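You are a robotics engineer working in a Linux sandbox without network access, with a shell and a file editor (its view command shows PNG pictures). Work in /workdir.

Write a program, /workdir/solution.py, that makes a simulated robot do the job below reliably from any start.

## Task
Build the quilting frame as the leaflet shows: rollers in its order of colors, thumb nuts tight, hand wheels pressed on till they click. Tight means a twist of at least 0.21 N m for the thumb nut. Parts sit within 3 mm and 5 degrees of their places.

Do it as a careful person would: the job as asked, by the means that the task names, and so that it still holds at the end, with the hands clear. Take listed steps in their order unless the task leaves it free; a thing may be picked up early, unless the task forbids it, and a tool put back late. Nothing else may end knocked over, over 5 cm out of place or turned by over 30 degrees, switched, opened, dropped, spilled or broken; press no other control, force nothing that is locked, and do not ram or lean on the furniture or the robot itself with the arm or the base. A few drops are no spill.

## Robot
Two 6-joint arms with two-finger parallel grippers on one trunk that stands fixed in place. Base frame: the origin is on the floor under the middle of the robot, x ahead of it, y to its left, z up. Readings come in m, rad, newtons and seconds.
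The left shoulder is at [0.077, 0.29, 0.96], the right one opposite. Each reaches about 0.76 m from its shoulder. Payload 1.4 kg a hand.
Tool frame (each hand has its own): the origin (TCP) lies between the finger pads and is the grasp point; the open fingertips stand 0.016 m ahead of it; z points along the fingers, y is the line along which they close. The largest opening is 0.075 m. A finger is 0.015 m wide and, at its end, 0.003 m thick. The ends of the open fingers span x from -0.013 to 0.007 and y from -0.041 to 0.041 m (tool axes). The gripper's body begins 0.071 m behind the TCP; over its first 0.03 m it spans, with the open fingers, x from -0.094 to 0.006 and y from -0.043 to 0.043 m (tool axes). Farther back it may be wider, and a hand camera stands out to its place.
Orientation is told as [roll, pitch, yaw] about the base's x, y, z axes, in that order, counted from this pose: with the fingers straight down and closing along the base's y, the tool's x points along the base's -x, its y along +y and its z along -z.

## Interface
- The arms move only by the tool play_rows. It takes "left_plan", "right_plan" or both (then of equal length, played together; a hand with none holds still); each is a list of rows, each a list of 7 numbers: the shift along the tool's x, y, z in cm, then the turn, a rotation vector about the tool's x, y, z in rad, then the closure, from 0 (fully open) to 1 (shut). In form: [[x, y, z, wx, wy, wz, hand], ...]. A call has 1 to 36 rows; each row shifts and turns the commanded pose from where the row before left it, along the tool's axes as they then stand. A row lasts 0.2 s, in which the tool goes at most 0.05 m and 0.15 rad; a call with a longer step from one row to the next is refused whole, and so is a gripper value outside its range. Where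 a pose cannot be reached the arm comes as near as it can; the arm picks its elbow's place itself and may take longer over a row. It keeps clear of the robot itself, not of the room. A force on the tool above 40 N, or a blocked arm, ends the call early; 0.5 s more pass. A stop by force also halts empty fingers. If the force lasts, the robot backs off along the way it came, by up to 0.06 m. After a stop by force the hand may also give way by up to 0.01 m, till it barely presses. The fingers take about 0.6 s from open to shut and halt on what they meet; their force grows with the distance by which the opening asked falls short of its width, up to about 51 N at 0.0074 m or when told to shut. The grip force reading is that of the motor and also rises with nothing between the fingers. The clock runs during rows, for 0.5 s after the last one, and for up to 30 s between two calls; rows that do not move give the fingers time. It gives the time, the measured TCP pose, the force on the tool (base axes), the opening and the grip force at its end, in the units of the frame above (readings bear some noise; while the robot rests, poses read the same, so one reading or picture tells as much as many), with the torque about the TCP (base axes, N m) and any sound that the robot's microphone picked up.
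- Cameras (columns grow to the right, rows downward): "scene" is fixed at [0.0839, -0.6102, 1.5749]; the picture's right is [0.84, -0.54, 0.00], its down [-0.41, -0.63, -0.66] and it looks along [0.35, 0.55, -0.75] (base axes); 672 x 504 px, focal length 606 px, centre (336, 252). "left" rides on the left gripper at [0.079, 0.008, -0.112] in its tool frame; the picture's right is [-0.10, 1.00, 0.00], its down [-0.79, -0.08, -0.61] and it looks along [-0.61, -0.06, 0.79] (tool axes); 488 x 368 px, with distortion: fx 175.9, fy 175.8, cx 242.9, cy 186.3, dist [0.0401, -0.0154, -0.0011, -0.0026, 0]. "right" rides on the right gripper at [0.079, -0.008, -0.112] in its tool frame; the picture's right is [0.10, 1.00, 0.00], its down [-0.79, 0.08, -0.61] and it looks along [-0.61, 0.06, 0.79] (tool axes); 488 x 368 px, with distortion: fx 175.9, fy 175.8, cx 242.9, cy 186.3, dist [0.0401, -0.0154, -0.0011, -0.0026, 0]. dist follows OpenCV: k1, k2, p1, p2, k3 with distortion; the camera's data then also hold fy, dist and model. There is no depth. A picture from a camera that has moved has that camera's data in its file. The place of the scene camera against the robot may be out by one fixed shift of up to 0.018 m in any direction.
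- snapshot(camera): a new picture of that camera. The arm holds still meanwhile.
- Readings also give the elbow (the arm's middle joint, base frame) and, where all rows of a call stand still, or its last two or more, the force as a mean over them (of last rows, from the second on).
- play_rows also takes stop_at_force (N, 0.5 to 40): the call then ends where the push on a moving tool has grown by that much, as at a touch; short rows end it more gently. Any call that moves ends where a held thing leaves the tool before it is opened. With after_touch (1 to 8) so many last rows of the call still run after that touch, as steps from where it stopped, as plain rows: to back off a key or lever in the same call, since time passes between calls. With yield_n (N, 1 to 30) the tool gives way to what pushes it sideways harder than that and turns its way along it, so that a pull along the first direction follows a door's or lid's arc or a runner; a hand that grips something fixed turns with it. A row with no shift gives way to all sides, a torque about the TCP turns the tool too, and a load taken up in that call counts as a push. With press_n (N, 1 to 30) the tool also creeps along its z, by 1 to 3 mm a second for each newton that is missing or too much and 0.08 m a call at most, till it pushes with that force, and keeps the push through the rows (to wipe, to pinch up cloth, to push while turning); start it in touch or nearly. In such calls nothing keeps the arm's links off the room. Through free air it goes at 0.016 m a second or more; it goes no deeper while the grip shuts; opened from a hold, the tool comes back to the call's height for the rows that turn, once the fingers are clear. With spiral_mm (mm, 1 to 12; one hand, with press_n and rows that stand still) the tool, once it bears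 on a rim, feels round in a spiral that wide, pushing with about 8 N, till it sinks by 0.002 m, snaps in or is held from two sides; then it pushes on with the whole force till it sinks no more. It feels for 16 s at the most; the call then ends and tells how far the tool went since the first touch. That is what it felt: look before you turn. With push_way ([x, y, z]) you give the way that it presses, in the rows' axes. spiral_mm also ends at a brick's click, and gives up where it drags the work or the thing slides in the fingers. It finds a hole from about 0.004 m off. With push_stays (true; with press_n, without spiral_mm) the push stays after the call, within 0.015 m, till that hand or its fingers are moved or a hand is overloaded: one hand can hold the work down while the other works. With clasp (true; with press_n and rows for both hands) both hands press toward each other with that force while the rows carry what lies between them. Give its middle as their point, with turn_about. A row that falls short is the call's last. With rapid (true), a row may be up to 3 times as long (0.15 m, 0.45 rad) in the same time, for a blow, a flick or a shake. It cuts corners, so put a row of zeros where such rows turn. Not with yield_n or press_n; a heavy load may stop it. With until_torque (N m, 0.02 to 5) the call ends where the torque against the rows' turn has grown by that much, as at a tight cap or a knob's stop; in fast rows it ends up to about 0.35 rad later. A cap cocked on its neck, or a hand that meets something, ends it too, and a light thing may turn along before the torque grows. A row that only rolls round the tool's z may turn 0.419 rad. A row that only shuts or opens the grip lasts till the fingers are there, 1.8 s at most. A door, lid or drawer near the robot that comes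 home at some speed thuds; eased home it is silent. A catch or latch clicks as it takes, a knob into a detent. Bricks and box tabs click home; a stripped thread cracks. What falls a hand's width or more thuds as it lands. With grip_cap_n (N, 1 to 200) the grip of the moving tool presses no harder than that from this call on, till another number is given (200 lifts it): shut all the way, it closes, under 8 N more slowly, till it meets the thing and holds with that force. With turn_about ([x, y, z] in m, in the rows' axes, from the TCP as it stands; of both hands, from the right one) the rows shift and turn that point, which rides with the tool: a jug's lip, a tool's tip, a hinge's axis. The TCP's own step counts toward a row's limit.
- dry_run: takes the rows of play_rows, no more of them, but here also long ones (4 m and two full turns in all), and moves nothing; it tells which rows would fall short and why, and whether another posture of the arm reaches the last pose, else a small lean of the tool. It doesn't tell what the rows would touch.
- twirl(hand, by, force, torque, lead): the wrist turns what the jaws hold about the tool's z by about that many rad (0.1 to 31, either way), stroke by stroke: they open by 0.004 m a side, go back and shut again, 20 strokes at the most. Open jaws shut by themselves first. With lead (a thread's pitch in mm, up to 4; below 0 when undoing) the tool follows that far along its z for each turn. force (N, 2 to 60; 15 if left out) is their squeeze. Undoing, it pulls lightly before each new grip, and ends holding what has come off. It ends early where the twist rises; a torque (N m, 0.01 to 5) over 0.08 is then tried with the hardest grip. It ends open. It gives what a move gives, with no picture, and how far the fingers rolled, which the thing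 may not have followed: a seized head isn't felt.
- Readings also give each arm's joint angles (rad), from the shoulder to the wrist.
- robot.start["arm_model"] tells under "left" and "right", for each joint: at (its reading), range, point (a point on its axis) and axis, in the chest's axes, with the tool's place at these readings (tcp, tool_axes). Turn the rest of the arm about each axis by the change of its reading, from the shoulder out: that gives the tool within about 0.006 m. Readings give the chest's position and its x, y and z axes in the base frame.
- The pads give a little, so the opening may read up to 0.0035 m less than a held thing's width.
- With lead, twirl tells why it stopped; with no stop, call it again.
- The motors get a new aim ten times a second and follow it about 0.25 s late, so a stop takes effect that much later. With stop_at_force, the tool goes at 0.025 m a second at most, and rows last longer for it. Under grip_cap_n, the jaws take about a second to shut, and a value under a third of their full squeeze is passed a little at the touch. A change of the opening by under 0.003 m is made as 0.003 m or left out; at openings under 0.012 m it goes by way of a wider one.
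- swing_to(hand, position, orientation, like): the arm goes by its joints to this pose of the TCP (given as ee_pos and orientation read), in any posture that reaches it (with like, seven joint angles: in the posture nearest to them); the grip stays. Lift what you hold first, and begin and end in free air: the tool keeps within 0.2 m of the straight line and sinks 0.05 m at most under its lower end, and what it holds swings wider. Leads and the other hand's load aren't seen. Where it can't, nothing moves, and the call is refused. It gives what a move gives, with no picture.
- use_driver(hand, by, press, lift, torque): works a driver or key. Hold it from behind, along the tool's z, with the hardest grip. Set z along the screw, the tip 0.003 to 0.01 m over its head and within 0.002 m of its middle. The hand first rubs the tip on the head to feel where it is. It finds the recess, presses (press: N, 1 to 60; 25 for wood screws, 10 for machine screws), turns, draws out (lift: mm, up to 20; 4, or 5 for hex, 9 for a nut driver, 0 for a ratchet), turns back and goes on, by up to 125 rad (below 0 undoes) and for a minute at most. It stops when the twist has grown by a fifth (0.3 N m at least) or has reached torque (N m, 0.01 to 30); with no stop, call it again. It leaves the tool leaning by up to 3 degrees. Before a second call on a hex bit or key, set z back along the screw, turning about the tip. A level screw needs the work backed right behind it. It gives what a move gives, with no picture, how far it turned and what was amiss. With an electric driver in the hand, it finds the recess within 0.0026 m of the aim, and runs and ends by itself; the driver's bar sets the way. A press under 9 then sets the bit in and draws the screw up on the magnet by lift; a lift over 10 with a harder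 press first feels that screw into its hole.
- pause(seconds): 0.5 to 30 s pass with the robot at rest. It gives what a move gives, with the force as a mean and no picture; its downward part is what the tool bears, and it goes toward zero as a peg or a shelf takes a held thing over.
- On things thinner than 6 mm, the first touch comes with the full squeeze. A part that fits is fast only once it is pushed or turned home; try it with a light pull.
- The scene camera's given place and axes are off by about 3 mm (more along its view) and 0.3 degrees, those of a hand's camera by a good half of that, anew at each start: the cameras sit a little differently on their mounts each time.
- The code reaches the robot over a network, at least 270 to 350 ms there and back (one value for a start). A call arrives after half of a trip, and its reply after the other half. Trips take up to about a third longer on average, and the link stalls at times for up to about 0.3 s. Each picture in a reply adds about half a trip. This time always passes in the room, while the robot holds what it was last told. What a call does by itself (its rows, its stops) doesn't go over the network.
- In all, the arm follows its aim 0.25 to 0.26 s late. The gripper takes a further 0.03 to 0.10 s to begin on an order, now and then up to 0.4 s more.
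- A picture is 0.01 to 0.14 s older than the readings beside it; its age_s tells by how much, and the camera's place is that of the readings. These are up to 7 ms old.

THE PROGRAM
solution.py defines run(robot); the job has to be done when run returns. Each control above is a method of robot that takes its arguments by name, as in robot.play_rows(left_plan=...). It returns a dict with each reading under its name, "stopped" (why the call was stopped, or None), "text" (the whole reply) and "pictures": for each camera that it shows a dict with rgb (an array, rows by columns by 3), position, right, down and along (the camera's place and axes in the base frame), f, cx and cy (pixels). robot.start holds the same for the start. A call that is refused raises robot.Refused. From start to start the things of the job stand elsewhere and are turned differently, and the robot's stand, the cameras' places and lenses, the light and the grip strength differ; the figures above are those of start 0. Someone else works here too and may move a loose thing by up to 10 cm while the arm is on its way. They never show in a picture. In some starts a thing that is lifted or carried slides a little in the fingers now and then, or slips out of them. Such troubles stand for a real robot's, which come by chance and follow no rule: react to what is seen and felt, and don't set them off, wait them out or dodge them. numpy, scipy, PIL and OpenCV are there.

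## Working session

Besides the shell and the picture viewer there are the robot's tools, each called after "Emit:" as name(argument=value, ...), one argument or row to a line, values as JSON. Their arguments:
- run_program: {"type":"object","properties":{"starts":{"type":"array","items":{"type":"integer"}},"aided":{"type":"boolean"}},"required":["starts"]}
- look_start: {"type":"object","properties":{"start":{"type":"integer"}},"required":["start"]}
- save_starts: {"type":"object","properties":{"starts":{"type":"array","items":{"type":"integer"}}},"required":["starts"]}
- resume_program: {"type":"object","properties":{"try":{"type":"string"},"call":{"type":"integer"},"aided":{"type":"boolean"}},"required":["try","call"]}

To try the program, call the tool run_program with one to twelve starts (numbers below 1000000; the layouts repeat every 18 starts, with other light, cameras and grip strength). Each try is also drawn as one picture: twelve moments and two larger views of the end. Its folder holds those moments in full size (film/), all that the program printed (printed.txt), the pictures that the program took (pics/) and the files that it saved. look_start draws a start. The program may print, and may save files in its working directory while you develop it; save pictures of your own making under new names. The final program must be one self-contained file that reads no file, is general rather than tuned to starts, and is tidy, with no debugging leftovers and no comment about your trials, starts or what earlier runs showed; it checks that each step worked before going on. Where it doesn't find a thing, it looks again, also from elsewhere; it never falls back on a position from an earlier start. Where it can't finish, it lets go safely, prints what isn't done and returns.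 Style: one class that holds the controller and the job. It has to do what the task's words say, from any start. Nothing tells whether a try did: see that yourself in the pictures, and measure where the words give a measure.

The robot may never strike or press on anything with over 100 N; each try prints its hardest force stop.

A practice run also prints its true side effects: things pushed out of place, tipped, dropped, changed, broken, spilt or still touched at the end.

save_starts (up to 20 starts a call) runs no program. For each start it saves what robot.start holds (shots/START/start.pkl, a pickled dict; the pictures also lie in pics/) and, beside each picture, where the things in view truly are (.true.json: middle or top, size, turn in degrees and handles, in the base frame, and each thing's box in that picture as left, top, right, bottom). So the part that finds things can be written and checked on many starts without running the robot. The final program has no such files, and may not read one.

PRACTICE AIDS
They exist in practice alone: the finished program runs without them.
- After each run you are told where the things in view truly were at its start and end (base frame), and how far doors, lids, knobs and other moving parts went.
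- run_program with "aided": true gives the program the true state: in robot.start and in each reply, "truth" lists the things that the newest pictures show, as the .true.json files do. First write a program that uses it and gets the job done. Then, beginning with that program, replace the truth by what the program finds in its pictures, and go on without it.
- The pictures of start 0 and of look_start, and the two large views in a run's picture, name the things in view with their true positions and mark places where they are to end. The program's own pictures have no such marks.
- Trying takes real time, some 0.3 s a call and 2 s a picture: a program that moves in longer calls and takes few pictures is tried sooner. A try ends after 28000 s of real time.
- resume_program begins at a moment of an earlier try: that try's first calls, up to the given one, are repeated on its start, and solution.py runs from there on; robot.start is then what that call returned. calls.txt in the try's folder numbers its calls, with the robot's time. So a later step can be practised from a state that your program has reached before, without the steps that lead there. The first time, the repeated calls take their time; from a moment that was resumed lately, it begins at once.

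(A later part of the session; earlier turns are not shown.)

```bash
cd /workdir && cat src/g_finding.py src/h_handling.py src/i_job.py
```

```text
    # ------------------------------------------------------------ finding things

    def prepare(self, view, things=True):
        """Notes for each pixel the height of the nearest known body, and which paint it shows."""
        with self.as_in(view):
            view.T = self.pose(view.camera)
            known = [(self.pose(t), SHAPES[t.kind]) for t in self.things if things and not t.lost]
            bodies = known + self.robot_bodies(view.camera)
        grid = np.stack(np.meshgrid(*(np.arange(1.5, n, 4) for n in view.size)), -1)
        ways = rays(view, grid.reshape(-1, 2))
        depth, body, _, _ = cast(view.T[:3, 3], ways, bodies)
        height = np.where(body >= len(known), 9, np.where(body < 0, 0, view.T[2, 3] + depth * ways[:, 2]))
        height = height.reshape(grid.shape[:2]).astype(np.float32)
        view.cover = cv2.dilate(cv2.resize(height, view.size.tolist(), interpolation=cv2.INTER_NEAREST), np.ones((3, 3)))
        if view.shares is None:
            view.shares = paint_shares(view)

    def find_table(self, views):
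        """The table's frame lies on its top, square to the edge that faces the robot, and over the robot's middle."""
        xs, ys = np.arange(-0.1, 1, 0.004), np.arange(-1, 1, 0.004)
        for view in views:
            self.prepare(view)
        share, _ = plan_view(views, PAINT["table"], [shift(0, 0, TABLE)], xs, ys)
        rows, columns = np.nonzero(cv2.morphologyEx(np.uint8(share > 0.5), cv2.MORPH_OPEN, np.ones((5, 5))))
        if len(rows) < 1500:
            raise Trouble("the table is not in view")
        edges = []
        for angle in np.arange(-75, 75, 0.5) * DEG:
            ahead, aside = turn(Z, -angle)[:2, :2] @ (xs[rows], ys[columns])
            near = np.percentile(ahead, 0.3)
            edges.append(((near > 0.15) * len(np.unique(np.rint(aside[ahead < near + 0.008] / 0.01))), angle, near))
        longest = max(edges)[0]
        angle, near = np.median([edge[1:] for edge in edges if edge[0] >= 0.95 * longest], 0)
        T = turn(Z, angle) @ shift(0, 0, TABLE)
        self.table = Bag(T=T, near=near, solid=box((near, near + 0.5), both(1), (-0.03, 0), "table", T),
                         fence=[box((-0.4, near), (0.44, 1), (-0.5, 0.32), "unknown")])

    def view_of(self, point, yaw=None, distance=0.3):
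        """A picture of a place from above, by the free hand that gets there best; without a yaw, from any side."""
        yaw = self.rng.uniform(-1, 1) if yaw is None else yaw
        offers = []
        for arm in self.arms.values():
            swing = np.arctan2(*(point - arm.foot[:3, 3])[1::-1])
            options = list(itertools.product(np.arange(-60, 61, 15) * DEG, np.arange(0, 50, 10) * DEG))
            poses = np.array([pointing(point, swing + a, tilt) @ shift(0.28 * distance - 0.079, 0, 0.112 - 0.96 * distance)
                              for a, tilt in options])
            angles = posture(arm.root.T, poses)
            free = room(arm.root.T, angles, STROKE, self.obstacles(), self.load(arm), extra=0.02)
            merit = np.minimum(np.minimum(comfort(angles), free), 1) - 0.2 * (arm.held is not None)
            offers += [(m - 0.3 * tilt - 0.2 * abs(a - yaw) - 0.3 * norm(point - arm.foot[:3, 3]), arm, T)
                       for m, (a, tilt), T in zip(merit, options, poses) if m > 0.5]
        if not offers:
            return self.snap()
        _, arm, T = max(offers, key=lambda offer: offer[0])
        self.park(self.other(arm))
        self.travel(arm, T, None if arm.held else STROKE)
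        return self.snap(arm)

    def sweep(self, yaws):
        """Pictures all along the table."""
        views = [self.view_of(apply(self.table.T, (self.table.near + 0.19, y, 0)), yaw)
                 for y, yaw in zip(np.linspace(-0.38, 0.42, len(yaws)), yaws)]
        return views + [self.snap()]

    def propose(self, kind, rest, views, count, area):
        """The likeliest poses of a thing that rests this way, by where its paints show in the plan view."""
        cell = 0.002 if SIZES[kind] < 0.05 else 0.003
        xs, ys = np.arange(self.table.near - 0.04, self.table.near + 0.5, cell), np.arange(-0.56, 0.66, cell)
        marks = []
        for solid in MARKS[kind]:
            corners = apply(rest, solid.corners)
            low, high = corners[:, 2].min(), corners[:, 2].max()
            planes = [self.table.T @ shift(0, 0, low + part * (high - low)) for part in (0.3, 0.8)]
            share, seen = plan_view(views, solid.paint, planes, xs, ys)
            marks.append((corners, np.where(seen > 0, share, 0.15).astype(np.float32)))
        round_ = SIZES[kind] < 0.05 and abs(rest[2, 2]) > 0.9
        span = (-9, 10) if kind == "leaflet" else (0, 1 if round_ else 360 if len(marks) > 1 else 180)
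        yaws = np.arange(*span, 3 if SIZES[kind] > 0.05 else 20) * DEG
        best, best_yaw = np.full((2, len(xs), len(ys)), -1.0)
        for yaw in yaws:
            merit = np.mean([cv2.filter2D(share, -1, stencil(apply(turn(Z, yaw), corners), cell))
                             for corners, share in marks], 0)
            best_yaw[merit > best], best = yaw, np.maximum(best, merit)
        grid, poses = np.stack(np.meshgrid(xs, ys, indexing="ij"), -1), []
        if area:
            within = inv(area[0]) @ self.table.T
            best[np.any(np.abs(grid @ within[:2, :2].T + within[:2, 3]) > area[1], -1)] = -1
        while len(poses) < count and best.max() > (0.35 * poses[0][0] if poses else 0.05):
            at = np.unravel_index(best.argmax(), best.shape)
            poses.append((best[at], self.table.T @ shift(*grid[at], 0) @ turn(Z, best_yaw[at]) @ rest))
            along, across = np.moveaxis((grid - grid[at]) @ turn(Z, best_yaw[at])[:2, :2], -1, 0)
            best[(np.abs(along) < 0.012 + 0.7 * SIZES[kind]) & (np.abs(across) < 0.02)] = -1
        return poses

    def richest(self, views, things):
        """The pictures, those first that show most of the things."""
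        def shown(view):
            with self.as_in(view):
                return self.edges_in(view, view.camera, things).weight.sum()
        return sorted(views, key=shown, reverse=True)

    def try_place(self, thing, T, views):
        """Fits the thing near a pose in the pictures that show it best; gives the match, and changes nothing."""
        before, cov = [node.T for node in self.nodes], self.cov.copy()
        self.attach(thing, None, ROUGH[thing.kind] * RESTING, T)
        trial = Bag(good=0, shown=0, ends=0)
        for view in self.richest(views, [thing])[:3]:
            with self.as_in(view):
                self.fit(view, view.camera, [thing], 0.35)
            trial.good += thing.match * thing.shown
            trial.shown += thing.shown
            trial.ends += thing.ends
        trial.T, trial.match, self.cov = thing.T, trial.good / (trial.shown + 8), cov
        self.correct(before, np.zeros(len(cov)))
        return trial

    def find(self, things, views, rests, area=None):
        """Looks for lost things of one kind in the pictures; a roller lies the way round that its ends fit better."""
        kind = things[0].kind
        for view in views:
            self.prepare(view)
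        offers = []
        for rest in rests:
            for merit, T in self.propose(kind, rest, views, len(things) + 1, area):
                twins = [T, T @ turn(Z, np.pi)] if kind in COLORS else [T]
                trials = sorted((self.try_place(things[0], twin, views) for twin in twins), key=lambda trial: -trial.ends)
                trials[0].merit = trials[0].match + 0.5 * merit
                trials[0].margin = trials[0].ends - trials[-1].ends  # DEV
                offers.append(trials[0])
        self.offers = offers = sorted(offers, key=lambda offer: -offer.merit)  # DEV
        for thing in things:
            offers = [offer for offer in offers if offer.match > 0.38 and offer.merit > 0.58]
            if offers:
                T = max(offers, key=lambda offer: offer.merit).T
                self.attach(thing, None, 0.4 * ROUGH[kind] * RESTING, T)
                thing.lost = False
                offers = [o for o in offers if norm(apply(inv(T), o.T[:3, 3]) / (SIZES[kind], 0.015, 1)) > 1]

    def find_cradle(self, cradle, views):
        """The cradle lies under the rollers."""
        rollers = [thing for thing in self.things if thing.kind in COLORS and not thing.lost]
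        trials = [self.try_place(cradle, roller.T @ shift(0, y, -CRADLE_AXIS), views)
                  for roller in rollers[:1] for y in SLOTS]
        best = max(trials, key=lambda trial: trial.match, default=None)
        if best and best.match > 0.35:
            self.attach(cradle, None, spread(1.5, 1) * RESTING, best.T)
            cradle.lost = False

    def calibrate(self, views):
        """Learns the errors of arms and cameras afresh from the things found so far."""
        poses, cov = self.untaught
        self.correct(poses, np.zeros(len(cov)))
        self.cov = np.zeros_like(self.cov)
        self.cov[:len(cov), :len(cov)] = cov
        for k in (X, Y):
            together = [node.at.start + k for node in [self.scene] + [arm.root for arm in self.arms.values()]]
            self.cov[np.ix_(together, together)] += 0.008 ** 2
        found = [thing for thing in self.things if not thing.lost]
        for thing in found:
            self.loosen(thing, spread(1.5, 0.5) * RESTING)
        for view in self.richest(views, found):
            self.study(view, least=0.55)

    # ------------------------------------------------------------ taking and setting down

    def rate(self, arm, kind, T, rise, spare=0, bodies=None):
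        """The merit, up to 1, of each grasp on each twin of a thing at this pose."""
        grasp = GRASPS[kind]
        tools = T @ TWINS[kind] @ grasp.poses[:, None]
        angles, above = (self.angles_for(arm, poses) for poses in (tools, shift(*rise) @ tools))
        merit = np.minimum(np.minimum(comfort(angles), comfort(above)), 1)
        good = merit > 0.15
        if bodies and good.any():
            true = posture(arm.root.T, tools[good])
            free = room(arm.root.T, true, grasp.width + 2 * spare, bodies + [(T, SHAPES[kind])])
            merit[good] = np.minimum(merit[good], free / 0.7)
        return merit - 0.02 * (angles[..., 4] ** 2 + angles[..., 5] ** 2)

    def plan_carry(self, kind, start, goal, rise, bodies, arms, free=False):
        """The arm and grasp that best take a thing from one pose to another, where there may be nothing in the way."""
        plans = []
        for arm in arms:
            taking = self.rate(arm, kind, start, (0, 0, HOVER), GRASP_GAP, bodies)
            if taking.max() > 0.15:
                giving = self.rate(arm, kind, goal, rise, RELEASE_GAP, None if free else bodies)
                merit = np.minimum(taking.max(1), giving.max(1))
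                i = np.argmax(merit - GRASPS[kind].cost + 0.2 * (taking.max(1) + giving.max(1)))
                plans.append(Bag(arm=arm, merit=merit[i], index=i, grasp=GRASPS[kind].poses[i],
                                 start=TWINS[kind][taking[i].argmax()], goal=TWINS[kind][giving[i].argmax()]))
        return max(plans, key=lambda plan: plan.merit, default=Bag(merit=-1))

    def descend(self, arm, target, heights):
        """Steps the tool down onto the pose that target() gives, through these heights over it."""
        for height in heights:
            if not self.steer(arm, shift(0, 0, height) @ target()):
                raise Trouble(f"the {arm.name} hand met something: {self.reply['stopped']}")

    def reach_for(self, thing, plan):
        """Brings the open fingers round the thing as planned."""
        arm = plan.arm

        def target():
            return self.pose(thing) @ plan.start @ plan.grasp

        self.travel(arm, shift(0, 0, HOVER) @ target(), GRASPS[thing.kind].width + 2 * GRASP_GAP)
        self.look(arm)
        top = apply(self.pose(thing), SKINS[thing.kind])[:, 2].max()
        above = top + 0.004 - apply(target(), FINGER_SKINS[1][:, :3])[:, 2].min()
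        self.glide([(arm, shift(0, 0, above + 0.008) @ target())])
        self.descend(arm, target, [above])
        self.look(arm)
        self.descend(arm, target, [0.5 * above, 0])

    def take(self, thing, plan):
        """Grips the thing as planned and lifts it."""
        arm, width = plan.arm, GRASPS[thing.kind].width
        self.reach_for(thing, plan)
        self.set_jaws([(arm, 0)])
        if abs(arm.opening - width + 0.0015) > 0.003:
            raise Trouble(f"the fingers shut to {arm.opening:.4f} m on the {thing.kind}")
        held = inv(self.pose(arm.tool)) @ self.pose(thing) @ plan.start
        self.attach(thing, arm.lens, spread(0.8, 1), self.pose(arm.tool) @ self.centred(held, thing.kind))
        arm.held = thing
        self.glide([(arm, shift(0, 0, HOVER) @ self.pose(arm.tool))], still=1)
        self.look(arm)

    @staticmethod
    def centred(held, kind):
        """A thing's pose in the tool's frame once the fingers have squared it between them."""
        axis = held[:3, Z] if kind in ("washer", "nut", "wheel") else held[:3, X]
        held = nudge(held, np.r_[0, -held[1, 3], 0, np.cross(axis, unit(axis * (1, 0, 1)))])
        if kind in ("cheek", "rail"):
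            held = nudge(held, np.r_[0, 0, 0, np.cross(held[:3, Z], unit(held[:3, Z] * (1, 0, 1)))])
        return held

    def tool_for(self, arm, T):
        """The tool's pose that brings what it holds to T."""
        return T @ inv(arm.lens.T @ arm.held.T)

    def release(self, arm, parent=None, T=None):
        thing = arm.held
        self.attach(thing, parent, spread(1, 1) * RESTING, T)
        arm.held = None
        self.set_jaws([(arm, GRASPS[thing.kind].width + 2 * RELEASE_GAP)])

    # ------------------------------------------------------------ the survey

    def search_for(self, kind, views):
        """Looks in the pictures for the lost things of a kind where they lie at first."""
        lost = [thing for thing in self.all_of(kind) if thing.lost]
        holder, extent = HOLDERS.get(kind, (None, None))
        holders = [thing for thing in self.all_of(holder) if not thing.lost]
        if kind == "cradle" and lost:
            self.find_cradle(lost[0], views)
        elif lost and (holders or kind != "washer"):
            self.find(lost, views, RESTS[kind][:1], (holders[0].T, extent) if holders else None)

    def survey(self):
        """Finds the table and all that is on it, and learns the robot's errors on the way."""
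        for group in INVENTORY:
            for kind, count in group.items():
                for _ in range(count):
                    self.add_thing(kind, np.eye(4), SLACK)
        self.base, = self.all_of("base")
        views = [self.snap()]
        self.find_table(views)
        self.table.fence.append(box((self.table.near + 0.32, 1), (-0.4, 0.3), (0, 0.3), "unknown"))
        views += self.sweep(np.array([-20, 15, -20, 20, -15, 10]) * DEG)
        for group in INVENTORY:
            for kind in group:
                self.search_for(kind, views)
            self.calibrate(views)
        leaflet, = self.all_of("leaflet")
        if not leaflet.lost:
            self.table.fence[-1] = box((0, 0.1), both(LEAFLET_WIDTH / 2 + 0.01), (0, LEAFLET_LENGTH + 0.01), "unknown",
                                       inv(self.table.T) @ leaflet.T @ shift(-0.004, 0, 0) @ turn(Y, LEAFLET_LEAN))
        leaflet.lost = True
        self.views = views  # DEV

    # ------------------------------------------------------------ drawing the frame into reach

    def loose(self, kind):
        return [thing for thing in self.all_of(kind) if not thing.lost and thing.seat is None]

    def frame_parts(self):
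        return [thing for thing in self.things if thing is self.base or thing.parent is self.base]

    def stands(self):
        """The poses to which the frame can slide without touching anything or leaving the table."""
        now = self.pose(self.base)
        rim = skin(SHAPES["base"][:1], 0.012)
        rim = rim[np.any(np.abs(rim[:, :2]) > (0.11, 0.122), 1)] + (0, 0, 0.01)
        bodies = [(shift(0, 0, 0.01) @ T, solids) for T, solids in self.obstacles(self.frame_parts())]
        least = min(0.012, clearance(apply(now, rim), bodies).min() - MM)
        middle = apply(inv(self.table.T), self.home[:3, 3])
        for x, y, yaw in itertools.product(np.arange(-0.09, 0.01, 0.015), (0, -0.02, -0.04), (0, -9, -18, -24)):
            T = self.table.T @ shift(*(middle + (x, y, 0))) @ turn(Z, yaw * DEG)
            points = apply(between(now, T, 5), rim)
            inside = apply(inv(self.table.T), points[-1])[:, 0].min() > self.table.near
            if inside and clearance(points.reshape(-1, 3), bodies).min() > least:
                yield T

    def best_stand(self, fittings):
        """Where the frame should stand for the arms to reach all these fittings with ease."""
        takings = {}
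        for kind, arm in itertools.product({fitting.kind for fitting in fittings}, self.arms.values()):
            merits = [self.rate(arm, kind, self.pose(t), (0, 0, HOVER), GRASP_GAP, self.obstacles([t])).max(1)
                      for t in self.loose(kind)]
            takings[kind, arm.name] = np.mean(np.clip(merits, 0, 1), 0) if merits else np.zeros(1)

        def ease(T):
            merits = [max(np.max(np.minimum(takings[f.kind, arm.name], self.rate(arm, f.kind, T @ f.goal, f.rise).max(1))
                                 - 0.5 * GRASPS[f.kind].cost) for arm in self.arms.values()) for f in fittings]
            return (min(merits) + np.mean(merits)) / 2

        now = self.pose(self.base)
        options = [(ease(T) - 0.1 - norm(gap(T, now) * (1, 1, 1, 0, 0, 0.2)), T) for T in self.stands()]
        self.options = options + [(ease(now), now)]  # DEV
        return max([(ease(now), None)] + options, key=lambda option: option[0])[1]

    def slide_frame(self, goal):
        """Takes the frame by both sides and slides it to the goal."""
        now, plans = self.pose(self.base), []
        for arm, side in zip(self.arms.values(), (1, -1)):
            part = max((t for t in self.all_of("cheek", "rail") if t.seat is not None and side * t.T[1, 3] > 0),
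                       key=lambda t: t.T[2, 3])
            plan = self.plan_carry(part.kind, now @ part.T, goal @ part.T, (0, 0, HOVER), self.obstacles([part]), [arm],
                                   free=True)
            if plan.merit < 0.2:
                return
            plans.append((part, plan))
        for part, plan in plans:
            self.reach_for(part, plan)
        self.set_jaws([(plan.arm, 0) for _, plan in plans])
        holds = [(plan.arm, inv(self.pose(self.base)) @ self.pose(plan.arm.tool)) for _, plan in plans]
        way = between(self.pose(self.base), goal, int(norm(gap(goal, now) * (1, 1, 1, 0, 0, 0.15)) / 0.008) + 1)
        self.play([(arm, self.angles_for(arm, way @ hold) + arm.bias) for arm, hold in holds], pace=0.012, still=2)
        ends = [self.pose(arm.tool)[:3, 3] - apply(goal, hold[:3, 3]) for arm, hold in holds]
        self.attach(self.base, None, spread(3, 1.5) * RESTING, shift(*np.mean(ends, 0) * (1, 1, 0)) @ goal)
        self.set_jaws([(arm, 0.02 + 2 * GRASP_GAP) for arm, _ in holds])
        self.glide([(arm, shift(0, 0, HOVER) @ self.pose(arm.tool)) for arm, _ in holds], still=1)
        for arm, _ in holds:
            self.look(arm)

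    # ------------------------------------------------------------ fitting parts

    def bring(self, fitting):
        """Takes the handiest part for the fitting and holds it over its place."""
        goal = self.pose(self.base) @ fitting.goal
        plans = [(self.plan_carry(t.kind, self.pose(t), goal, fitting.rise, self.obstacles([t]), self.arms.values()), t)
                 for t in self.loose(fitting.kind)]
        plan, thing = max(plans, key=lambda pair: pair[0].merit)
        self.plan = plan  # DEV
        arm = plan.arm
        self.park(self.other(arm))
        self.take(thing, plan)

        def target():
            return self.tool_for(arm, self.pose(self.base) @ fitting.goal @ plan.goal)

        self.travel(arm, shift(*fitting.rise) @ target())
        return arm, thing, plan, target

    def lower_in(self, arm, target, entry):
        """Lowers what the hand holds over the studs or into the notches, which it meets at the entry height."""
        self.look(arm)
        self.descend(arm, target, entry + np.array([0.012, 0.008]))
        self.look(arm)
        self.descend(arm, target, entry + np.array([0.005, 0.002, -0.001, -0.004, -0.008]))

    def put(self, fitting):
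        arm, thing, plan, target = self.bring(fitting)
        self.lower_in(arm, target, fitting.entry)
        rest = fitting.entry - 0.008
        self.descend(arm, target, np.linspace(rest, 0, int(rest / 0.016) + 2)[1:])
        self.release(arm, self.base, self.pose(self.base) @ fitting.seat @ plan.goal)
        thing.seat = fitting.seat
        self.glide([(arm, shift(0, 0, HOVER) @ self.pose(arm.tool))], still=1)
        self.look(arm)
        return thing
```

```bash
cd /workdir && cat dev/harness.py dev/mk.sh dev/x4.py dev/x5.py dev/x6.py dev/ov.py dev/mont.py; ls runs
```

```text
# ================= dev harness
import pickle, time, json, os
np.set_printoptions(precision=3, suppress=True, linewidth=200, legacy="1.25")
U = np.array([1e3]*3+[180/np.pi]*3)
LOG = open('log.txt', 'w')
def log(*a): print(*a, file=LOG, flush=True)
KIND = {'frame base':'base','side cheek':'cheek','cap rail':'rail','washer':'washer','hand wheel':'wheel','thumb nut':'nut'}
def true_pose(t):
    k = KIND.get(t['name'], t['name'].split()[0]); c = t['centre']
    T = shift(c[0], c[1], t['foot_top_z'][0]) @ turn(Z, (t['yaw']+90)*DEG)
    if k in COLORS: T = shift(*c) @ turn(Z, (t['yaw']+90)*DEG) @ shift(.0065, 0, 0)
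    return k, T
class Proxy:
    def __init__(s, r, n=0): s.r = r; s.n = n; s.start = r.start; s.Refused = r.Refused; s.truth = r.start.get('truth'); s.rec = []
    def __getattr__(s, name):
        f = getattr(s.r, name)
        def call(**kw):
            s.n += 1; r = f(**kw)
            if r.get('truth'): s.truth = r['truth']
            s.rec.append((s.n, name, kw, {k: v for k, v in r.items() if k != 'pictures'}))
            extra = {k: v for k, v in r.items() if 'sound' in k or 'heard' in k}
            if r.get('stopped') or extra: log('   !!', s.n, name, r.get('stopped'), extra)
            return r
        return call
class Dev(Builder):
    save_views = True
    def __getstate__(s): return {k: v for k, v in vars(s).items() if k not in ('robot',)}
    def say(s, *a): log(f'[{s.robot.n} t={s.reply.get("t",0):.0f} w={time.time()-T0:.0f}]', *a)
    def checkpoint(s, name):
        s.say('CHECKPOINT', name); st = s.__getstate__(); st.pop('views', 0); st['reply'] = {k: v for k, v in s.reply.items() if k != 'pictures'}
        pickle.dump((s.robot.n, st), open(f'ck_{name}.pkl', 'wb'))
    def snap(s, arm=None):
        v = super().snap(arm); v.n = s.robot.n; v.truth = s.robot.truth; return v
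    def absorb(s, view, camera, *a):
        A = s.pose(camera); held = [(a.held, a.held.T) for a in s.arms.values() if a.held]
        super().absorb(view, camera, *a)
        s.say('look', view.n, view.arm.name if view.arm else 'scene', 'jump', gap(view.T, A)*U, ' '.join('%s%.0f/%.0f' % (t.kind[:2], t.match*10, t.shown) for t in s.things if not t.lost and t.shown > 3),
              *['held moved %s' % (gap(t.T, T)*U) for t, T in held])
        if s.save_views:
            k = 2; im = cv2.resize(view.rgb[..., ::-1].astype(np.uint8), None, fx=k, fy=k, interpolation=cv2.INTER_CUBIC)
            for e, r in view.edges:
                for p, x in zip((e.pixels+.5)*k-.5, np.abs(r)):
                    if abs(p).max() < 5000: cv2.circle(im, tuple(np.rint(p*8).astype(int)), 6, (0,255,0) if x < .5 else (0,255,255) if x < 1 else (0,0,255), -1, cv2.LINE_AA, 3)
            cv2.imwrite(f'o{view.n:04d}.jpg', im[::-1, ::-1] if view.arm else im, [1, 88])
    def steer(s, arm, T, **o):
        r = super().steer(arm, T, **o)
        s.say('  steer', arm.name[0], 'err', (gap(s.pose(arm.tool), T)*U).round(1), 'F', s.reply[arm.name+'_ft_force'], 'z %.1f' % ((s.pose(arm.tool)[2,3]-TABLE)*1e3))
        return r
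    def take(s, thing, plan):
        s.say('TAKE', thing.kind, s.pose(thing)[:3,3], plan.arm.name, 'merit %.2f' % plan.merit, plan.grasp[:3,3]*1e3, 'tilt %.0f' % (np.arccos(-plan.grasp[2,2])/DEG))
        super().take(thing, plan); s.compare(thing)
    def release(s, arm, *a):
        t = arm.held; s.compare(t); super().release(arm, *a)
    def set_jaws(s, openings, **o):
        super().set_jaws(openings, **o)
        s.say('  jaws', [(a.name[0], round(w, 4), a.opening, s.reply[a.name+'_gripper_force']) for a, w in openings])
    def compare(s, thing):
        c = [true_pose(t) + (t,) for t in s.robot.truth or []]; c = [x for x in c if x[0] == thing.kind]
        if c:
            P = s.pose(thing); _, T, t = min(c, key=lambda x: norm(x[1][:3,3]-P[:3,3]))
            s.say('  truth', thing.kind, 'belief-true', ((P[:3,3]-T[:3,3])*1e3).round(1), 'yaw %.1f' % (heading(P)/DEG), *[v for k, v in t.items() if k not in ('box','size','name')])
T0 = time.time()
def begin(robot, ck=None):
    if ck:
        n, st = pickle.load(open(ck, 'rb')); b = Dev.__new__(Dev); vars(b).update(st); b.robot = Proxy(robot, n); return b
    return Dev(Proxy(robot))
def run(robot):
    import traceback
    b = begin(robot, CK)
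    try: script(b)
    except Exception: log(traceback.format_exc()); print(traceback.format_exc()[-700:])
    finally: pickle.dump(b.robot.rec, open('rec.pkl', 'wb'))
#!/bin/bash
# mk.sh script.py [checkpoint]  -> solution.py (dev build)
cd /workdir; cat src/[a-y]_*.py dev/harness.py $1 > solution.py
if [ -n "$2" ]; then echo "CK='/workdir/$2'" >> solution.py; python3 - <<P
import pickle,numpy
print('call',pickle.load(open('/workdir/$2','rb'))[0])
P
else echo "CK=None" >> solution.py; fi; python3 -m py_compile solution.py
def steer2(b,arm,T,still,pace,idle_,comp,gain,F0=np.array([1,5,3,10,8,10])*MM):
    start=arm.angles;need=b.angles_for(arm,T)-start
    *joints,tool=links(arm.foot,start)
    J=np.array([np.cross(F[:3,k],tool[:3,3]-F[:3,3]) for F,k in zip(joints,JOINT_AXES)]).T
    idle=need[3:]*(np.abs(need[3:])<idle_)
    need+=np.r_[np.linalg.solve(J[:,:3],J[:,3:]@idle),-idle]
    old=posture(arm.foot,arm.command)-start-arm.bias
    mix=np.clip(np.abs(need)/comp,0,1)
    lead=(1-mix)*np.clip(old,-F0,F0)+mix*np.sign(need)*F0
    b.play([(arm,[start+need+lead+arm.bias])],pace=pace,still=still)
    miss=(start+need-arm.angles)*mix
    arm.bias=np.clip(arm.bias+gain*miss,-.02,.02)
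def script(b):
    V=[b.snap()];b.find_table(V);arm=b.arms['right']
    b.park(b.arms['left'])
    for P in (pointing((.52,-.12,.92),.3,25*DEG),pointing((.43,.085,.90),1.7,25*DEG),pointing((.42,-.15,.92),.6,0)): b.travel(arm,P)
    for name,a in (('A',(2,.005,.006,.001,.3)),('B',(2,.005,.006,.004,.3)),('C',(2,.005,.006,.004,.1)),('D',(2,.002,.006,.004,.1)),('E',(3,.03,.006,.004,.1)),('F',(2,.005,0,.008,.1)),('G',(2,.005,.012,.008,0))):
        rng=np.random.default_rng(1);E=[]
        for P in (pointing((.52,-.12,.92),.3,25*DEG),pointing((.43,.085,.90),1.7,25*DEG),pointing((.42,-.15,.92),.6,0)):
            arm.bias=np.zeros(6);b.travel(arm,P);z=0;d=np.zeros(3)
            for dz in (8,4,3,3,3,3,0,0,4,10,3):
                z-=dz;d=rng.normal(0,.6,3)*MM if dz in(0,4) else d;T=shift(*d)@shift(0,0,z*MM)@P;steer2(b,arm,T,*a);E.append(gap(b.pose(arm.tool),T)*U)
        E=np.array(E);e=norm(E[:,:3]).reshape(3,-1)
        log(name,'rms',np.sqrt((E**2).mean(0)).round(2),'mean',E.mean(0)[:3].round(1),'by step',e.mean(0).round(1),'by pose',e.mean(1).round(1),'max %.1f'%e.max())
def script(b):
    if not b.things:
        b.survey();b.home=b.pose(b.base);b.say('lost',[t.kind for t in b.things if t.lost]);b.k=0;b.checkpoint('survey')
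    S=make_stages(COLORS);k=0
    for si,stage in enumerate(S):
        for i,f in enumerate(stage):
            k+=1
            if k<=b.k: continue
            if k>STOP: return
            if i==0 and si>0:
                T=b.best_stand(stage);b.say('STAND',sorted([(round(m,2),round(T[0,3],3),round(T[1,3],3),round(heading(T)/DEG)) for m,T in b.options])[::-1][:5],b.options[-1][0])
                if T is not None: b.slide_frame(T);b.compare(b.base)
            t=b.put(f);b.compare(t);b.k=k;b.checkpoint('k%d'%k)
STOP=11
def runs(ok):
    best=(0,0)
    for i in range(36):
        n=0
        while n<36 and ok[(i+n)%36]: n+=1
        best=max(best,(n,i))
    return best
def script(b):
    S=make_stages(COLORS)[2];f=S[8]
    for ff in S[6:]:
        for arm in b.arms.values():
            M=b.rate(arm,'nut',b.pose(b.base)@ff.goal,(0,0,.01),.004,b.obstacles());b.say(ff.seat[:2,3],arm.name,[runs(m>.3)[0] for m in M])
    arm,nut,plan,target=b.bring(f)
    M=b.rate(arm,'nut',b.pose(b.base)@f.goal,(0,0,.01),.004,b.obstacles());n,i=runs(M[plan.index]>.3);b.say(n,i)
    lo,hi=i*10*DEG,(i+n-1)*10*DEG;plan.goal=turn(Z,hi)
    b.travel(arm,shift(*f.rise)@target());b.look(arm)
    b.descend(arm,target,f.entry+np.array([.012,.008]));b.look(arm)
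    for h in (.005,.002,0,-.002,-.004,-.006,-.008):
        b.descend(arm,target,[f.entry+h]);b.look(arm);b.compare(nut)
        if gap(b.pose(arm.tool),shift(0,0,f.entry+h)@target())[2]>.002: break
    vars(b).update(nut=nut,lo=lo,hi=hi,f=f,hold=inv(arm.lens.T@nut.T));b.checkpoint('nut')
    z=(inv(b.pose(b.base))@b.pose(nut))[2,3];hold=b.hold
    def at(a,z): return b.pose(b.base)@shift(*f.seat[:2,3],z)@turn(Z,a)@hold
    for k in range(6):
        A=np.linspace(hi,lo,n+1)[1:]
        b.play([(arm,b.angles_for(arm,np.array([at(a,z-.002) for a in A]))+arm.bias)],still=1);b.say('turned',b.reply['right_wrist_torque'],b.reply['right_ft_force'],gap(b.pose(arm.tool),at(lo,z))*U);b.look(arm);b.compare(nut)
        if arm.held: b.release(arm,b.base)
        else: b.set_jaws([(arm,.036)])
        b.play([(arm,b.angles_for(arm,np.array([at(a,z) for a in np.linspace(lo,hi,n+1)[1:]])))],still=1);b.look(arm);b.compare(nut)
        b.set_jaws([(arm,0)],grip_cap_n=20)
import sys,cv2,numpy as np
# ov.py DIR cols x0 y0 w h scale n... : crops of overlays ('p' prefix: raw picture)
d=sys.argv[1];cols,x,y,w,h=map(int,sys.argv[2:7]);s=float(sys.argv[7]);ims=[]
import glob
for n in sys.argv[8:]:
    if n[0]=='p':
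        f=glob.glob(f'runs/{d}/pics/{int(n[1:]):03d}_*.png')[0];im=cv2.imread(f);im=im[::-1,::-1] if im.shape[0]==368 else im;im=cv2.resize(im,None,fx=2,fy=2,interpolation=cv2.INTER_CUBIC)
    else: im=cv2.imread(f'runs/{d}/o{int(n):04d}.jpg')
    im=cv2.resize(im[y:y+h,x:x+w],(int(w*s),int(h*s)),interpolation=cv2.INTER_CUBIC);cv2.putText(im,n,(4,16),0,.55,(0,255,255),1);ims.append(im)
while len(ims)%cols: ims.append(ims[0]*0)
cv2.imwrite('v/a.png',np.vstack([np.hstack(ims[i:i+cols]) for i in range(0,len(ims),cols)]))
import sys,cv2,numpy as np,glob,os
def mont(files,out='v/a.png',cols=3,scale=1.0,flip=True):
    ims=[]
    for f in files:
        im=cv2.imread(f) if isinstance(f,str) else f
        if flip and im.shape[0]==368: im=im[::-1,::-1].copy()
        im=cv2.resize(im,(int(488*scale),int(368*scale)),interpolation=cv2.INTER_CUBIC)
        if isinstance(f,str): cv2.putText(im,os.path.basename(f)[:-4],(5,18),0,.55,(0,255,255),1)
        ims.append(im)
    while len(ims)%cols: ims.append(ims[0]*0)
    cv2.imwrite(out,np.vstack([np.hstack(ims[i:i+cols]) for i in range(0,len(ims),cols)]))
if __name__=='__main__':
    d=sys.argv[1];cols=int(sys.argv[2]);sc=float(sys.argv[3])
    fs=[f for p in sys.argv[4:] for f in sorted(glob.glob(f'{d}/pics/{p}*.png'))]
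    mont(fs,cols=cols,scale=sc)
002_start11
003_start2
004_start2
005_start0
005_start16
005_start4
005_start9
006_start2
006_start7
007_start2
007_start7
008_start0
009_start11
010_start18
010_start19
010_start24
010_start27
010_start28
010_start30
010_start35
011_start0
012_start0
013_start0
014_start2
014_start4
015_start2
016_start2
017_start2
018_start2
```

View /workdir/start0/pics/000_scene.png

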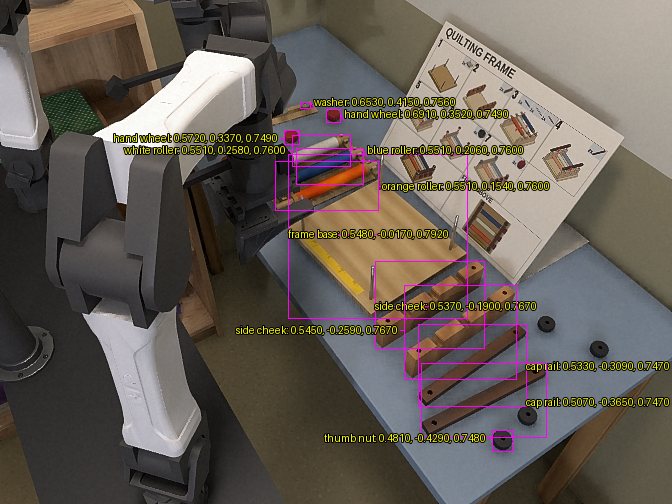

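```bash
cd /workdir && ls runs/014_start2 | grep -v '^o0' ; ls runs/015_start2 runs/016_start2 | head -60; cat runs/015_start2/log.txt | cut -c1-260 | head -90; ls shots; ls
```

```text
calls.txt
ck_k1.pkl
ck_k10.pkl
ck_k11.pkl
ck_k2.pkl
ck_k3.pkl
ck_k4.pkl
ck_k5.pkl
ck_k6.pkl
ck_k7.pkl
ck_k8.pkl
ck_k9.pkl
ck_survey.pkl
film
film.png
log.txt
pics
printed.txt
rec.pkl
solution.py
runs/015_start2:
calls.txt
ck_nut.pkl
film
film.png
log.txt
o0337.jpg
o0340.jpg
o0345.jpg
o0348.jpg
o0351.jpg
o0353.jpg
o0355.jpg
o0357.jpg
o0360.jpg
o0363.jpg
o0366.jpg
o0369.jpg
o0372.jpg
o0375.jpg
o0378.jpg
o0381.jpg
o0384.jpg
o0387.jpg
o0390.jpg
pics
printed.txt
rec.pkl
solution.py

runs/016_start2:
calls.txt
film
film.png
log.txt
pics
printed.txt
rec.pkl
solution.py
[334 t=647 w=512] [0.093 0.1  ] left [0, 0, 0, 0, 0, 0, 0, 5, 8, 10, 11, 11]
[334 t=647 w=512] [0.093 0.1  ] right [0, 0, 0, 0, 0, 0, 0, 0, 0, 2, 6, 8]
[334 t=647 w=512] [ 0.093 -0.1  ] left [0, 0, 0, 0, 0, 0, 0, 0, 0, 0, 2, 5]
[334 t=647 w=512] [ 0.093 -0.1  ] right [0, 0, 0, 0, 9, 11, 13, 13, 15, 15, 15, 15]
[334 t=647 w=513] [-0.093  0.1  ] left [24, 24, 24, 22, 22, 22, 22, 20, 20, 19, 18, 18]
[334 t=647 w=513] [-0.093  0.1  ] right [0, 0, 0, 0, 7, 11, 13, 13, 14, 15, 15, 15]
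[334 t=647 w=513] [-0.093 -0.1  ] left [1, 0, 0, 6, 13, 14, 15, 15, 15, 15, 15, 15]
[334 t=647 w=513] [-0.093 -0.1  ] right [25, 23, 23, 23, 23, 21, 21, 21, 19, 19, 19, 17]
[335 t=655 w=517] TAKE nut [ 0.59  -0.411  0.74 ] right merit 1.00 [-4.226  0.    20.959] tilt 25
[337 t=661 w=521] look 337 right jump [-0.054  0.606  0.366  0.036  0.023  0.014] nu8/17 nu6/49 nu7/39
[339 t=665 w=523]   steer r err [-2.1  2.  -1.5  0.1  0.5  0.3] F [-1.4, 1.1, 2.8] z 36.9
[340 t=665 w=523] look 340 right jump [-0.061  0.567  0.343 -0.015  0.039 -0.003] nu8/15 nu5/49 nu7/40
[341 t=667 w=525]   steer r err [-2.8  0.7 -1.3  0.1  0.7  0.1] F [-2.2, 0.6, 2.2] z 28.4
[342 t=669 w=526]   steer r err [-0.8  0.2 -0.2  0.   0.3  0.1] F [-1.0, 0.3, 2.1] z 20.7
[343 t=671 w=527]   jaws [('r', 0, 0.0264, 59.4)]
[345 t=672 w=529] look 345 right jump [-0.926  0.304 -0.419  0.026  0.081 -0.04 ] nu8/8 nu5/49 nu7/31 held moved [-0.195 -0.146  0.282  0.403  0.071  0.102]
[345 t=672 w=529]   truth nut belief-true [143.6   7.7  64.3] yaw -11.4 [0.448, -0.42, 0.748] 3.0 0 [0.74, 0.757]
[346 t=681 w=536] 11 1
[348 t=684 w=539] look 348 right jump [-0.234  0.822  1.286  0.248 -0.243  0.158] ba7/67 or8/55 bl2/8 ch1/98 ra5/137 cr8/158 wh8/39 st0/30 wh9/22 wh9/30 nu7/30 wa7/23 held moved [-0.091 -0.016  0.199  0.244  0.052  0.08 ]
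[349 t=686 w=541]   steer r err [-2.5 -0.4 -0.1 -0.2 -0.1  0.4] F [2.0, 2.0, -1.2] z 136.9
[350 t=688 w=542]   steer r err [ 1.7  1.2  3.2  0.4 -0.6  0.2] F [-4.6, -4.4, -2.0] z 136.2
[351 t=688 w=543] look 351 right jump [-0.249 -0.337 -0.233 -0.111 -0.01  -0.007] ba7/85 or8/60 bl4/23 ch2/86 ra5/137 cr9/135 wh8/44 st0/28 wh10/21 wh9/28 wh9/4 nu7/29 wa6/20 held moved [-0.036 -0.004  0.098  0.059 -0.004 -0.013]
[352 t=690 w=546]   steer r err [-3.6 -2.7 -4.1 -0.9  0.5  0.3] F [6.2, 6.1, 2.4] z 126.0
[353 t=690 w=548] look 353 right jump [ 1.032 -1.553 -0.523 -0.034 -0.025 -0.227] ba7/91 or9/55 bl7/19 ch2/80 ra5/122 cr9/136 wh8/48 st0/28 wh9/20 wh9/30 wh9/5 nu6/29 wa7/20 held moved [-0.014 -0.016  0.07   0.036  0.006  0.009]
[353 t=690 w=548]   truth nut belief-true [-16.  510.1 105.2] yaw 98.3 [0.448, -0.42, 0.748] 3.0 0 [0.74, 0.757]
[354 t=692 w=552]   steer r err [ 2.   2.   2.5  0.  -0.5  0.1] F [-0.5, -0.8, 0.9] z 129.7
[355 t=692 w=552] look 355 right jump [ 0.174 -0.211  0.837  0.063 -0.096 -0.039] ba7/88 or8/62 bl6/23 ch3/58 ra5/117 cr9/134 wh7/46 st0/27 wh9/21 wh9/28 wh8/5 nu6/30 wa8/20 held moved [-0.007 -0.005  0.031  0.005  0.004  0.007]
[355 t=692 w=552]   truth nut belief-true [-10.1 515.6 110.2] yaw 98.3 [0.448, -0.42, 0.748] 3.0 0 [0.74, 0.757]
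[355 t=692 w=552] CHECKPOINT nut
[356 t=699 w=562] turned [0.03, 0.01, 0.07] [-5.1, -8.8, -1.0] [ 2.065  1.859  1.582  0.796 -0.475  0.806]
[357 t=699 w=563] look 357 right jump [-0.356  0.575  0.609 -0.046 -0.093 -0.147] ba8/282 or8/178 bl9/76 ch1/43 ch4/38 ra6/53 ra6/25 cr8/181 wh7/108 st0/94 wh9/32 wh9/20 wh8/31 nu8/16 nu7/30 wa5/19 wa2/10 held moved [-0.014 -0.003  0.054 -0.02   0.     0.003]
[357 t=699 w=563]   truth nut belief-true [ -8.4 517.5 112. ] yaw -1.3 [0.448, -0.42, 0.748] 3.0 0 [0.74, 0.757]
[357 t=699 w=563]   truth nut belief-true [ -8.4 517.5 112. ] yaw -1.3 [0.448, -0.42, 0.748] 3.0 0 [0.74, 0.757]
[358 t=701 w=565]   jaws [('r', 0.0366, 0.0363, 0.1)]
[360 t=707 w=568] look 360 right jump [-0.26   0.417  0.612  0.075 -0.198  0.072] ba7/86 or8/61 bl6/27 ch2/67 ra5/131 cr8/128 wh8/45 st0/30 wh9/19 wh9/29 wh9/7 nu0/36 wa4/20
[360 t=707 w=568]   truth nut belief-true [ -8.6 517.4 112. ] yaw -1.3 [0.448, -0.42, 0.748] 3.0 0 [0.74, 0.757]
[361 t=711 w=570]   jaws [('r', 0, 0.0, 45.7)]
[362 t=716 w=572] turned [0.01, 0.0, 0.02] [2.1, 0.4, 0.8] [ 0.992  1.832 -0.035  0.511 -0.004  1.   ]
[363 t=716 w=573] look 363 right jump [-0.103  0.245 -0.349 -0.086  0.016 -0.087] ba8/286 or8/182 bl8/77 ch1/45 ch4/34 ra6/55 ra4/29 cr8/186 wh6/105 st0/92 wh9/31 wh9/19 wh8/31 nu8/19 nu2/19 wa4/18 wa2/9
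[363 t=716 w=573]   truth nut belief-true [ -8.5 517.1 112. ] yaw -1.2 [0.448, -0.42, 0.748] 3.0 0 [0.74, 0.757]
[364 t=719 w=574]   jaws [('r', 0.036, 0.036, 0.0)]
[366 t=724 w=577] look 366 right jump [-0.393  0.093  0.573  0.05  -0.104  0.043] ba7/85 or8/60 bl6/25 ch3/73 ra5/134 cr9/129 wh8/44 st0/29 wh9/20 wh9/29 wh9/7 nu0/34 wa4/20
[366 t=724 w=577]   truth nut belief-true [ -8.5 517.1 112. ] yaw -1.2 [0.448, -0.42, 0.748] 3.0 0 [0.74, 0.757]
[367 t=729 w=579]   jaws [('r', 0, 0.0, 0.1)]
[368 t=734 w=581] turned [0.05, 0.03, 0.04] [-6.1, -8.0, -1.7] [ 1.913  3.059  0.671  0.528 -0.285  0.661]
[369 t=734 w=582] look 369 right jump [-0.185  0.031  0.152 -0.02  -0.076 -0.115] ba8/283 or8/177 bl9/78 ch2/43 ch4/35 ra7/54 ra5/26 cr8/192 wh7/106 st0/93 wh9/31 wh9/19 wh9/30 nu8/19 nu0/24 wa4/17 wa2/9
[369 t=734 w=582]   truth nut belief-true [ -8.5 517.  112. ] yaw -1.2 [0.448, -0.42, 0.748] 3.0 0 [0.74, 0.757]
[370 t=737 w=583]   jaws [('r', 0.036, 0.036, 0.1)]
[372 t=742 w=587] look 372 right jump [-0.107  0.252  0.466  0.096 -0.149  0.17 ] ba7/86 or8/59 bl5/25 ch2/83 ra5/141 cr8/130 wh8/45 st0/30 wh9/19 wh9/29 wh9/7 nu0/33 wa5/20
[372 t=742 w=587]   truth nut belief-true [ -8.5 517.  112. ] yaw -1.2 [0.448, -0.42, 0.748] 3.0 0 [0.74, 0.757]
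[373 t=746 w=588]   jaws [('r', 0, 0.001, 0.1)]
[374 t=752 w=591] turned [0.03, 0.01, 0.06] [2.7, 2.0, 1.5] [-0.215  0.418 -0.769  0.244  0.351  0.74 ]
[375 t=752 w=592] look 375 right jump [-0.239 -0.047 -0.132 -0.018 -0.001 -0.095] ba8/284 or8/181 bl9/77 ch2/46 ch4/33 ra6/56 ra4/28 cr8/185 wh7/105 st0/93 wh9/31 wh9/20 wh8/31 nu9/20 nu1/20 wa5/17 wa1/9
[375 t=752 w=592]   truth nut belief-true [ -8.5 517.  112. ] yaw -1.2 [0.448, -0.42, 0.748] 3.0 0 [0.74, 0.757]
[376 t=755 w=593]   jaws [('r', 0.036, 0.036, 0.1)]
[378 t=760 w=596] look 378 right jump [-0.467  0.172  0.428 -0.041 -0.102  0.057] ba7/82 or8/58 bl5/21 ch2/98 ra5/142 cr9/133 wh8/43 st0/30 wh10/23 wh9/28 wh9/7 nu0/33 wa5/19
[378 t=760 w=596]   truth nut belief-true [ -8.5 517.  112. ] yaw -1.2 [0.448, -0.42, 0.748] 3.0 0 [0.74, 0.757]
[379 t=765 w=598]   jaws [('r', 0, 0.0, 0.0)]
[380 t=770 w=600] turned [0.06, 0.01, 0.08] [-4.9, -8.4, -0.9] [ 1.251  2.497  0.892  0.613 -0.24   0.823]
[381 t=770 w=601] look 381 right jump [-0.064 -0.064  0.388  0.027 -0.086 -0.084] ba8/281 or7/181 bl8/79 ch1/43 ch4/34 ra7/54 ra4/25 cr7/189 wh7/106 st0/91 wh9/32 wh9/20 wh8/31 nu8/20 nu1/24 wa5/18 wa2/9
[381 t=770 w=601]   truth nut belief-true [ -8.5 517.  112. ] yaw -1.2 [0.448, -0.42, 0.748] 3.0 0 [0.74, 0.757]
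[382 t=773 w=603]   jaws [('r', 0.036, 0.036, 0.0)]
[384 t=778 w=606] look 384 right jump [-0.081 -0.048  0.237  0.098 -0.058  0.103] ba7/82 or8/57 bl5/20 ch2/100 ra4/139 cr8/134 wh7/44 st0/30 wh9/22 wh9/28 wh9/6 nu0/31 wa6/20
[384 t=778 w=606]   truth nut belief-true [ -8.5 517.  112. ] yaw -1.2 [0.448, -0.42, 0.748] 3.0 0 [0.74, 0.757]
[385 t=783 w=608]   jaws [('r', 0, 0.0, 0.0)]
[386 t=788 w=611] turned [0.05, -0.02, 0.09] [-5.8, -7.6, -1.9] [1.318 2.218 1.329 0.686 0.032 0.764]
[387 t=788 w=612] look 387 right jump [ 0.052 -0.079  0.125  0.036 -0.037 -0.132] ba8/283 or8/183 bl9/78 ch1/43 ch4/34 ra6/54 ra5/25 cr8/190 wh7/105 st0/92 wh9/31 wh9/19 wh8/31 nu8/20 nu1/21 wa6/18 wa2/9
[387 t=788 w=612]   truth nut belief-true [ -8.5 517.  112. ] yaw -1.2 [0.448, -0.42, 0.748] 3.0 0 [0.74, 0.757]
[388 t=790 w=613]   jaws [('r', 0.036, 0.036, 0.0)]
[390 t=796 w=617] look 390 right jump [ 0.218 -0.082  0.073  0.095 -0.102  0.152] ba7/82 or8/59 bl5/24 ch2/97 ra5/140 cr9/131 wh8/44 st0/31 wh9/21 wh9/28 wh9/7 nu0/33 wa6/19
[390 t=796 w=617]   truth nut belief-true [ -8.5 517.  112. ] yaw -1.2 [0.448, -0.42, 0.748] 3.0 0 [0.74, 0.757]
[391 t=801 w=619]   jaws [('r', 0, 0.0, 0.0)]
0
1
10
11
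12
13
14
15
16
17
2
3
4
5
6
7
8
9
__pycache__
dev
pics
runs
shots
solution.py
src
start0
v
```

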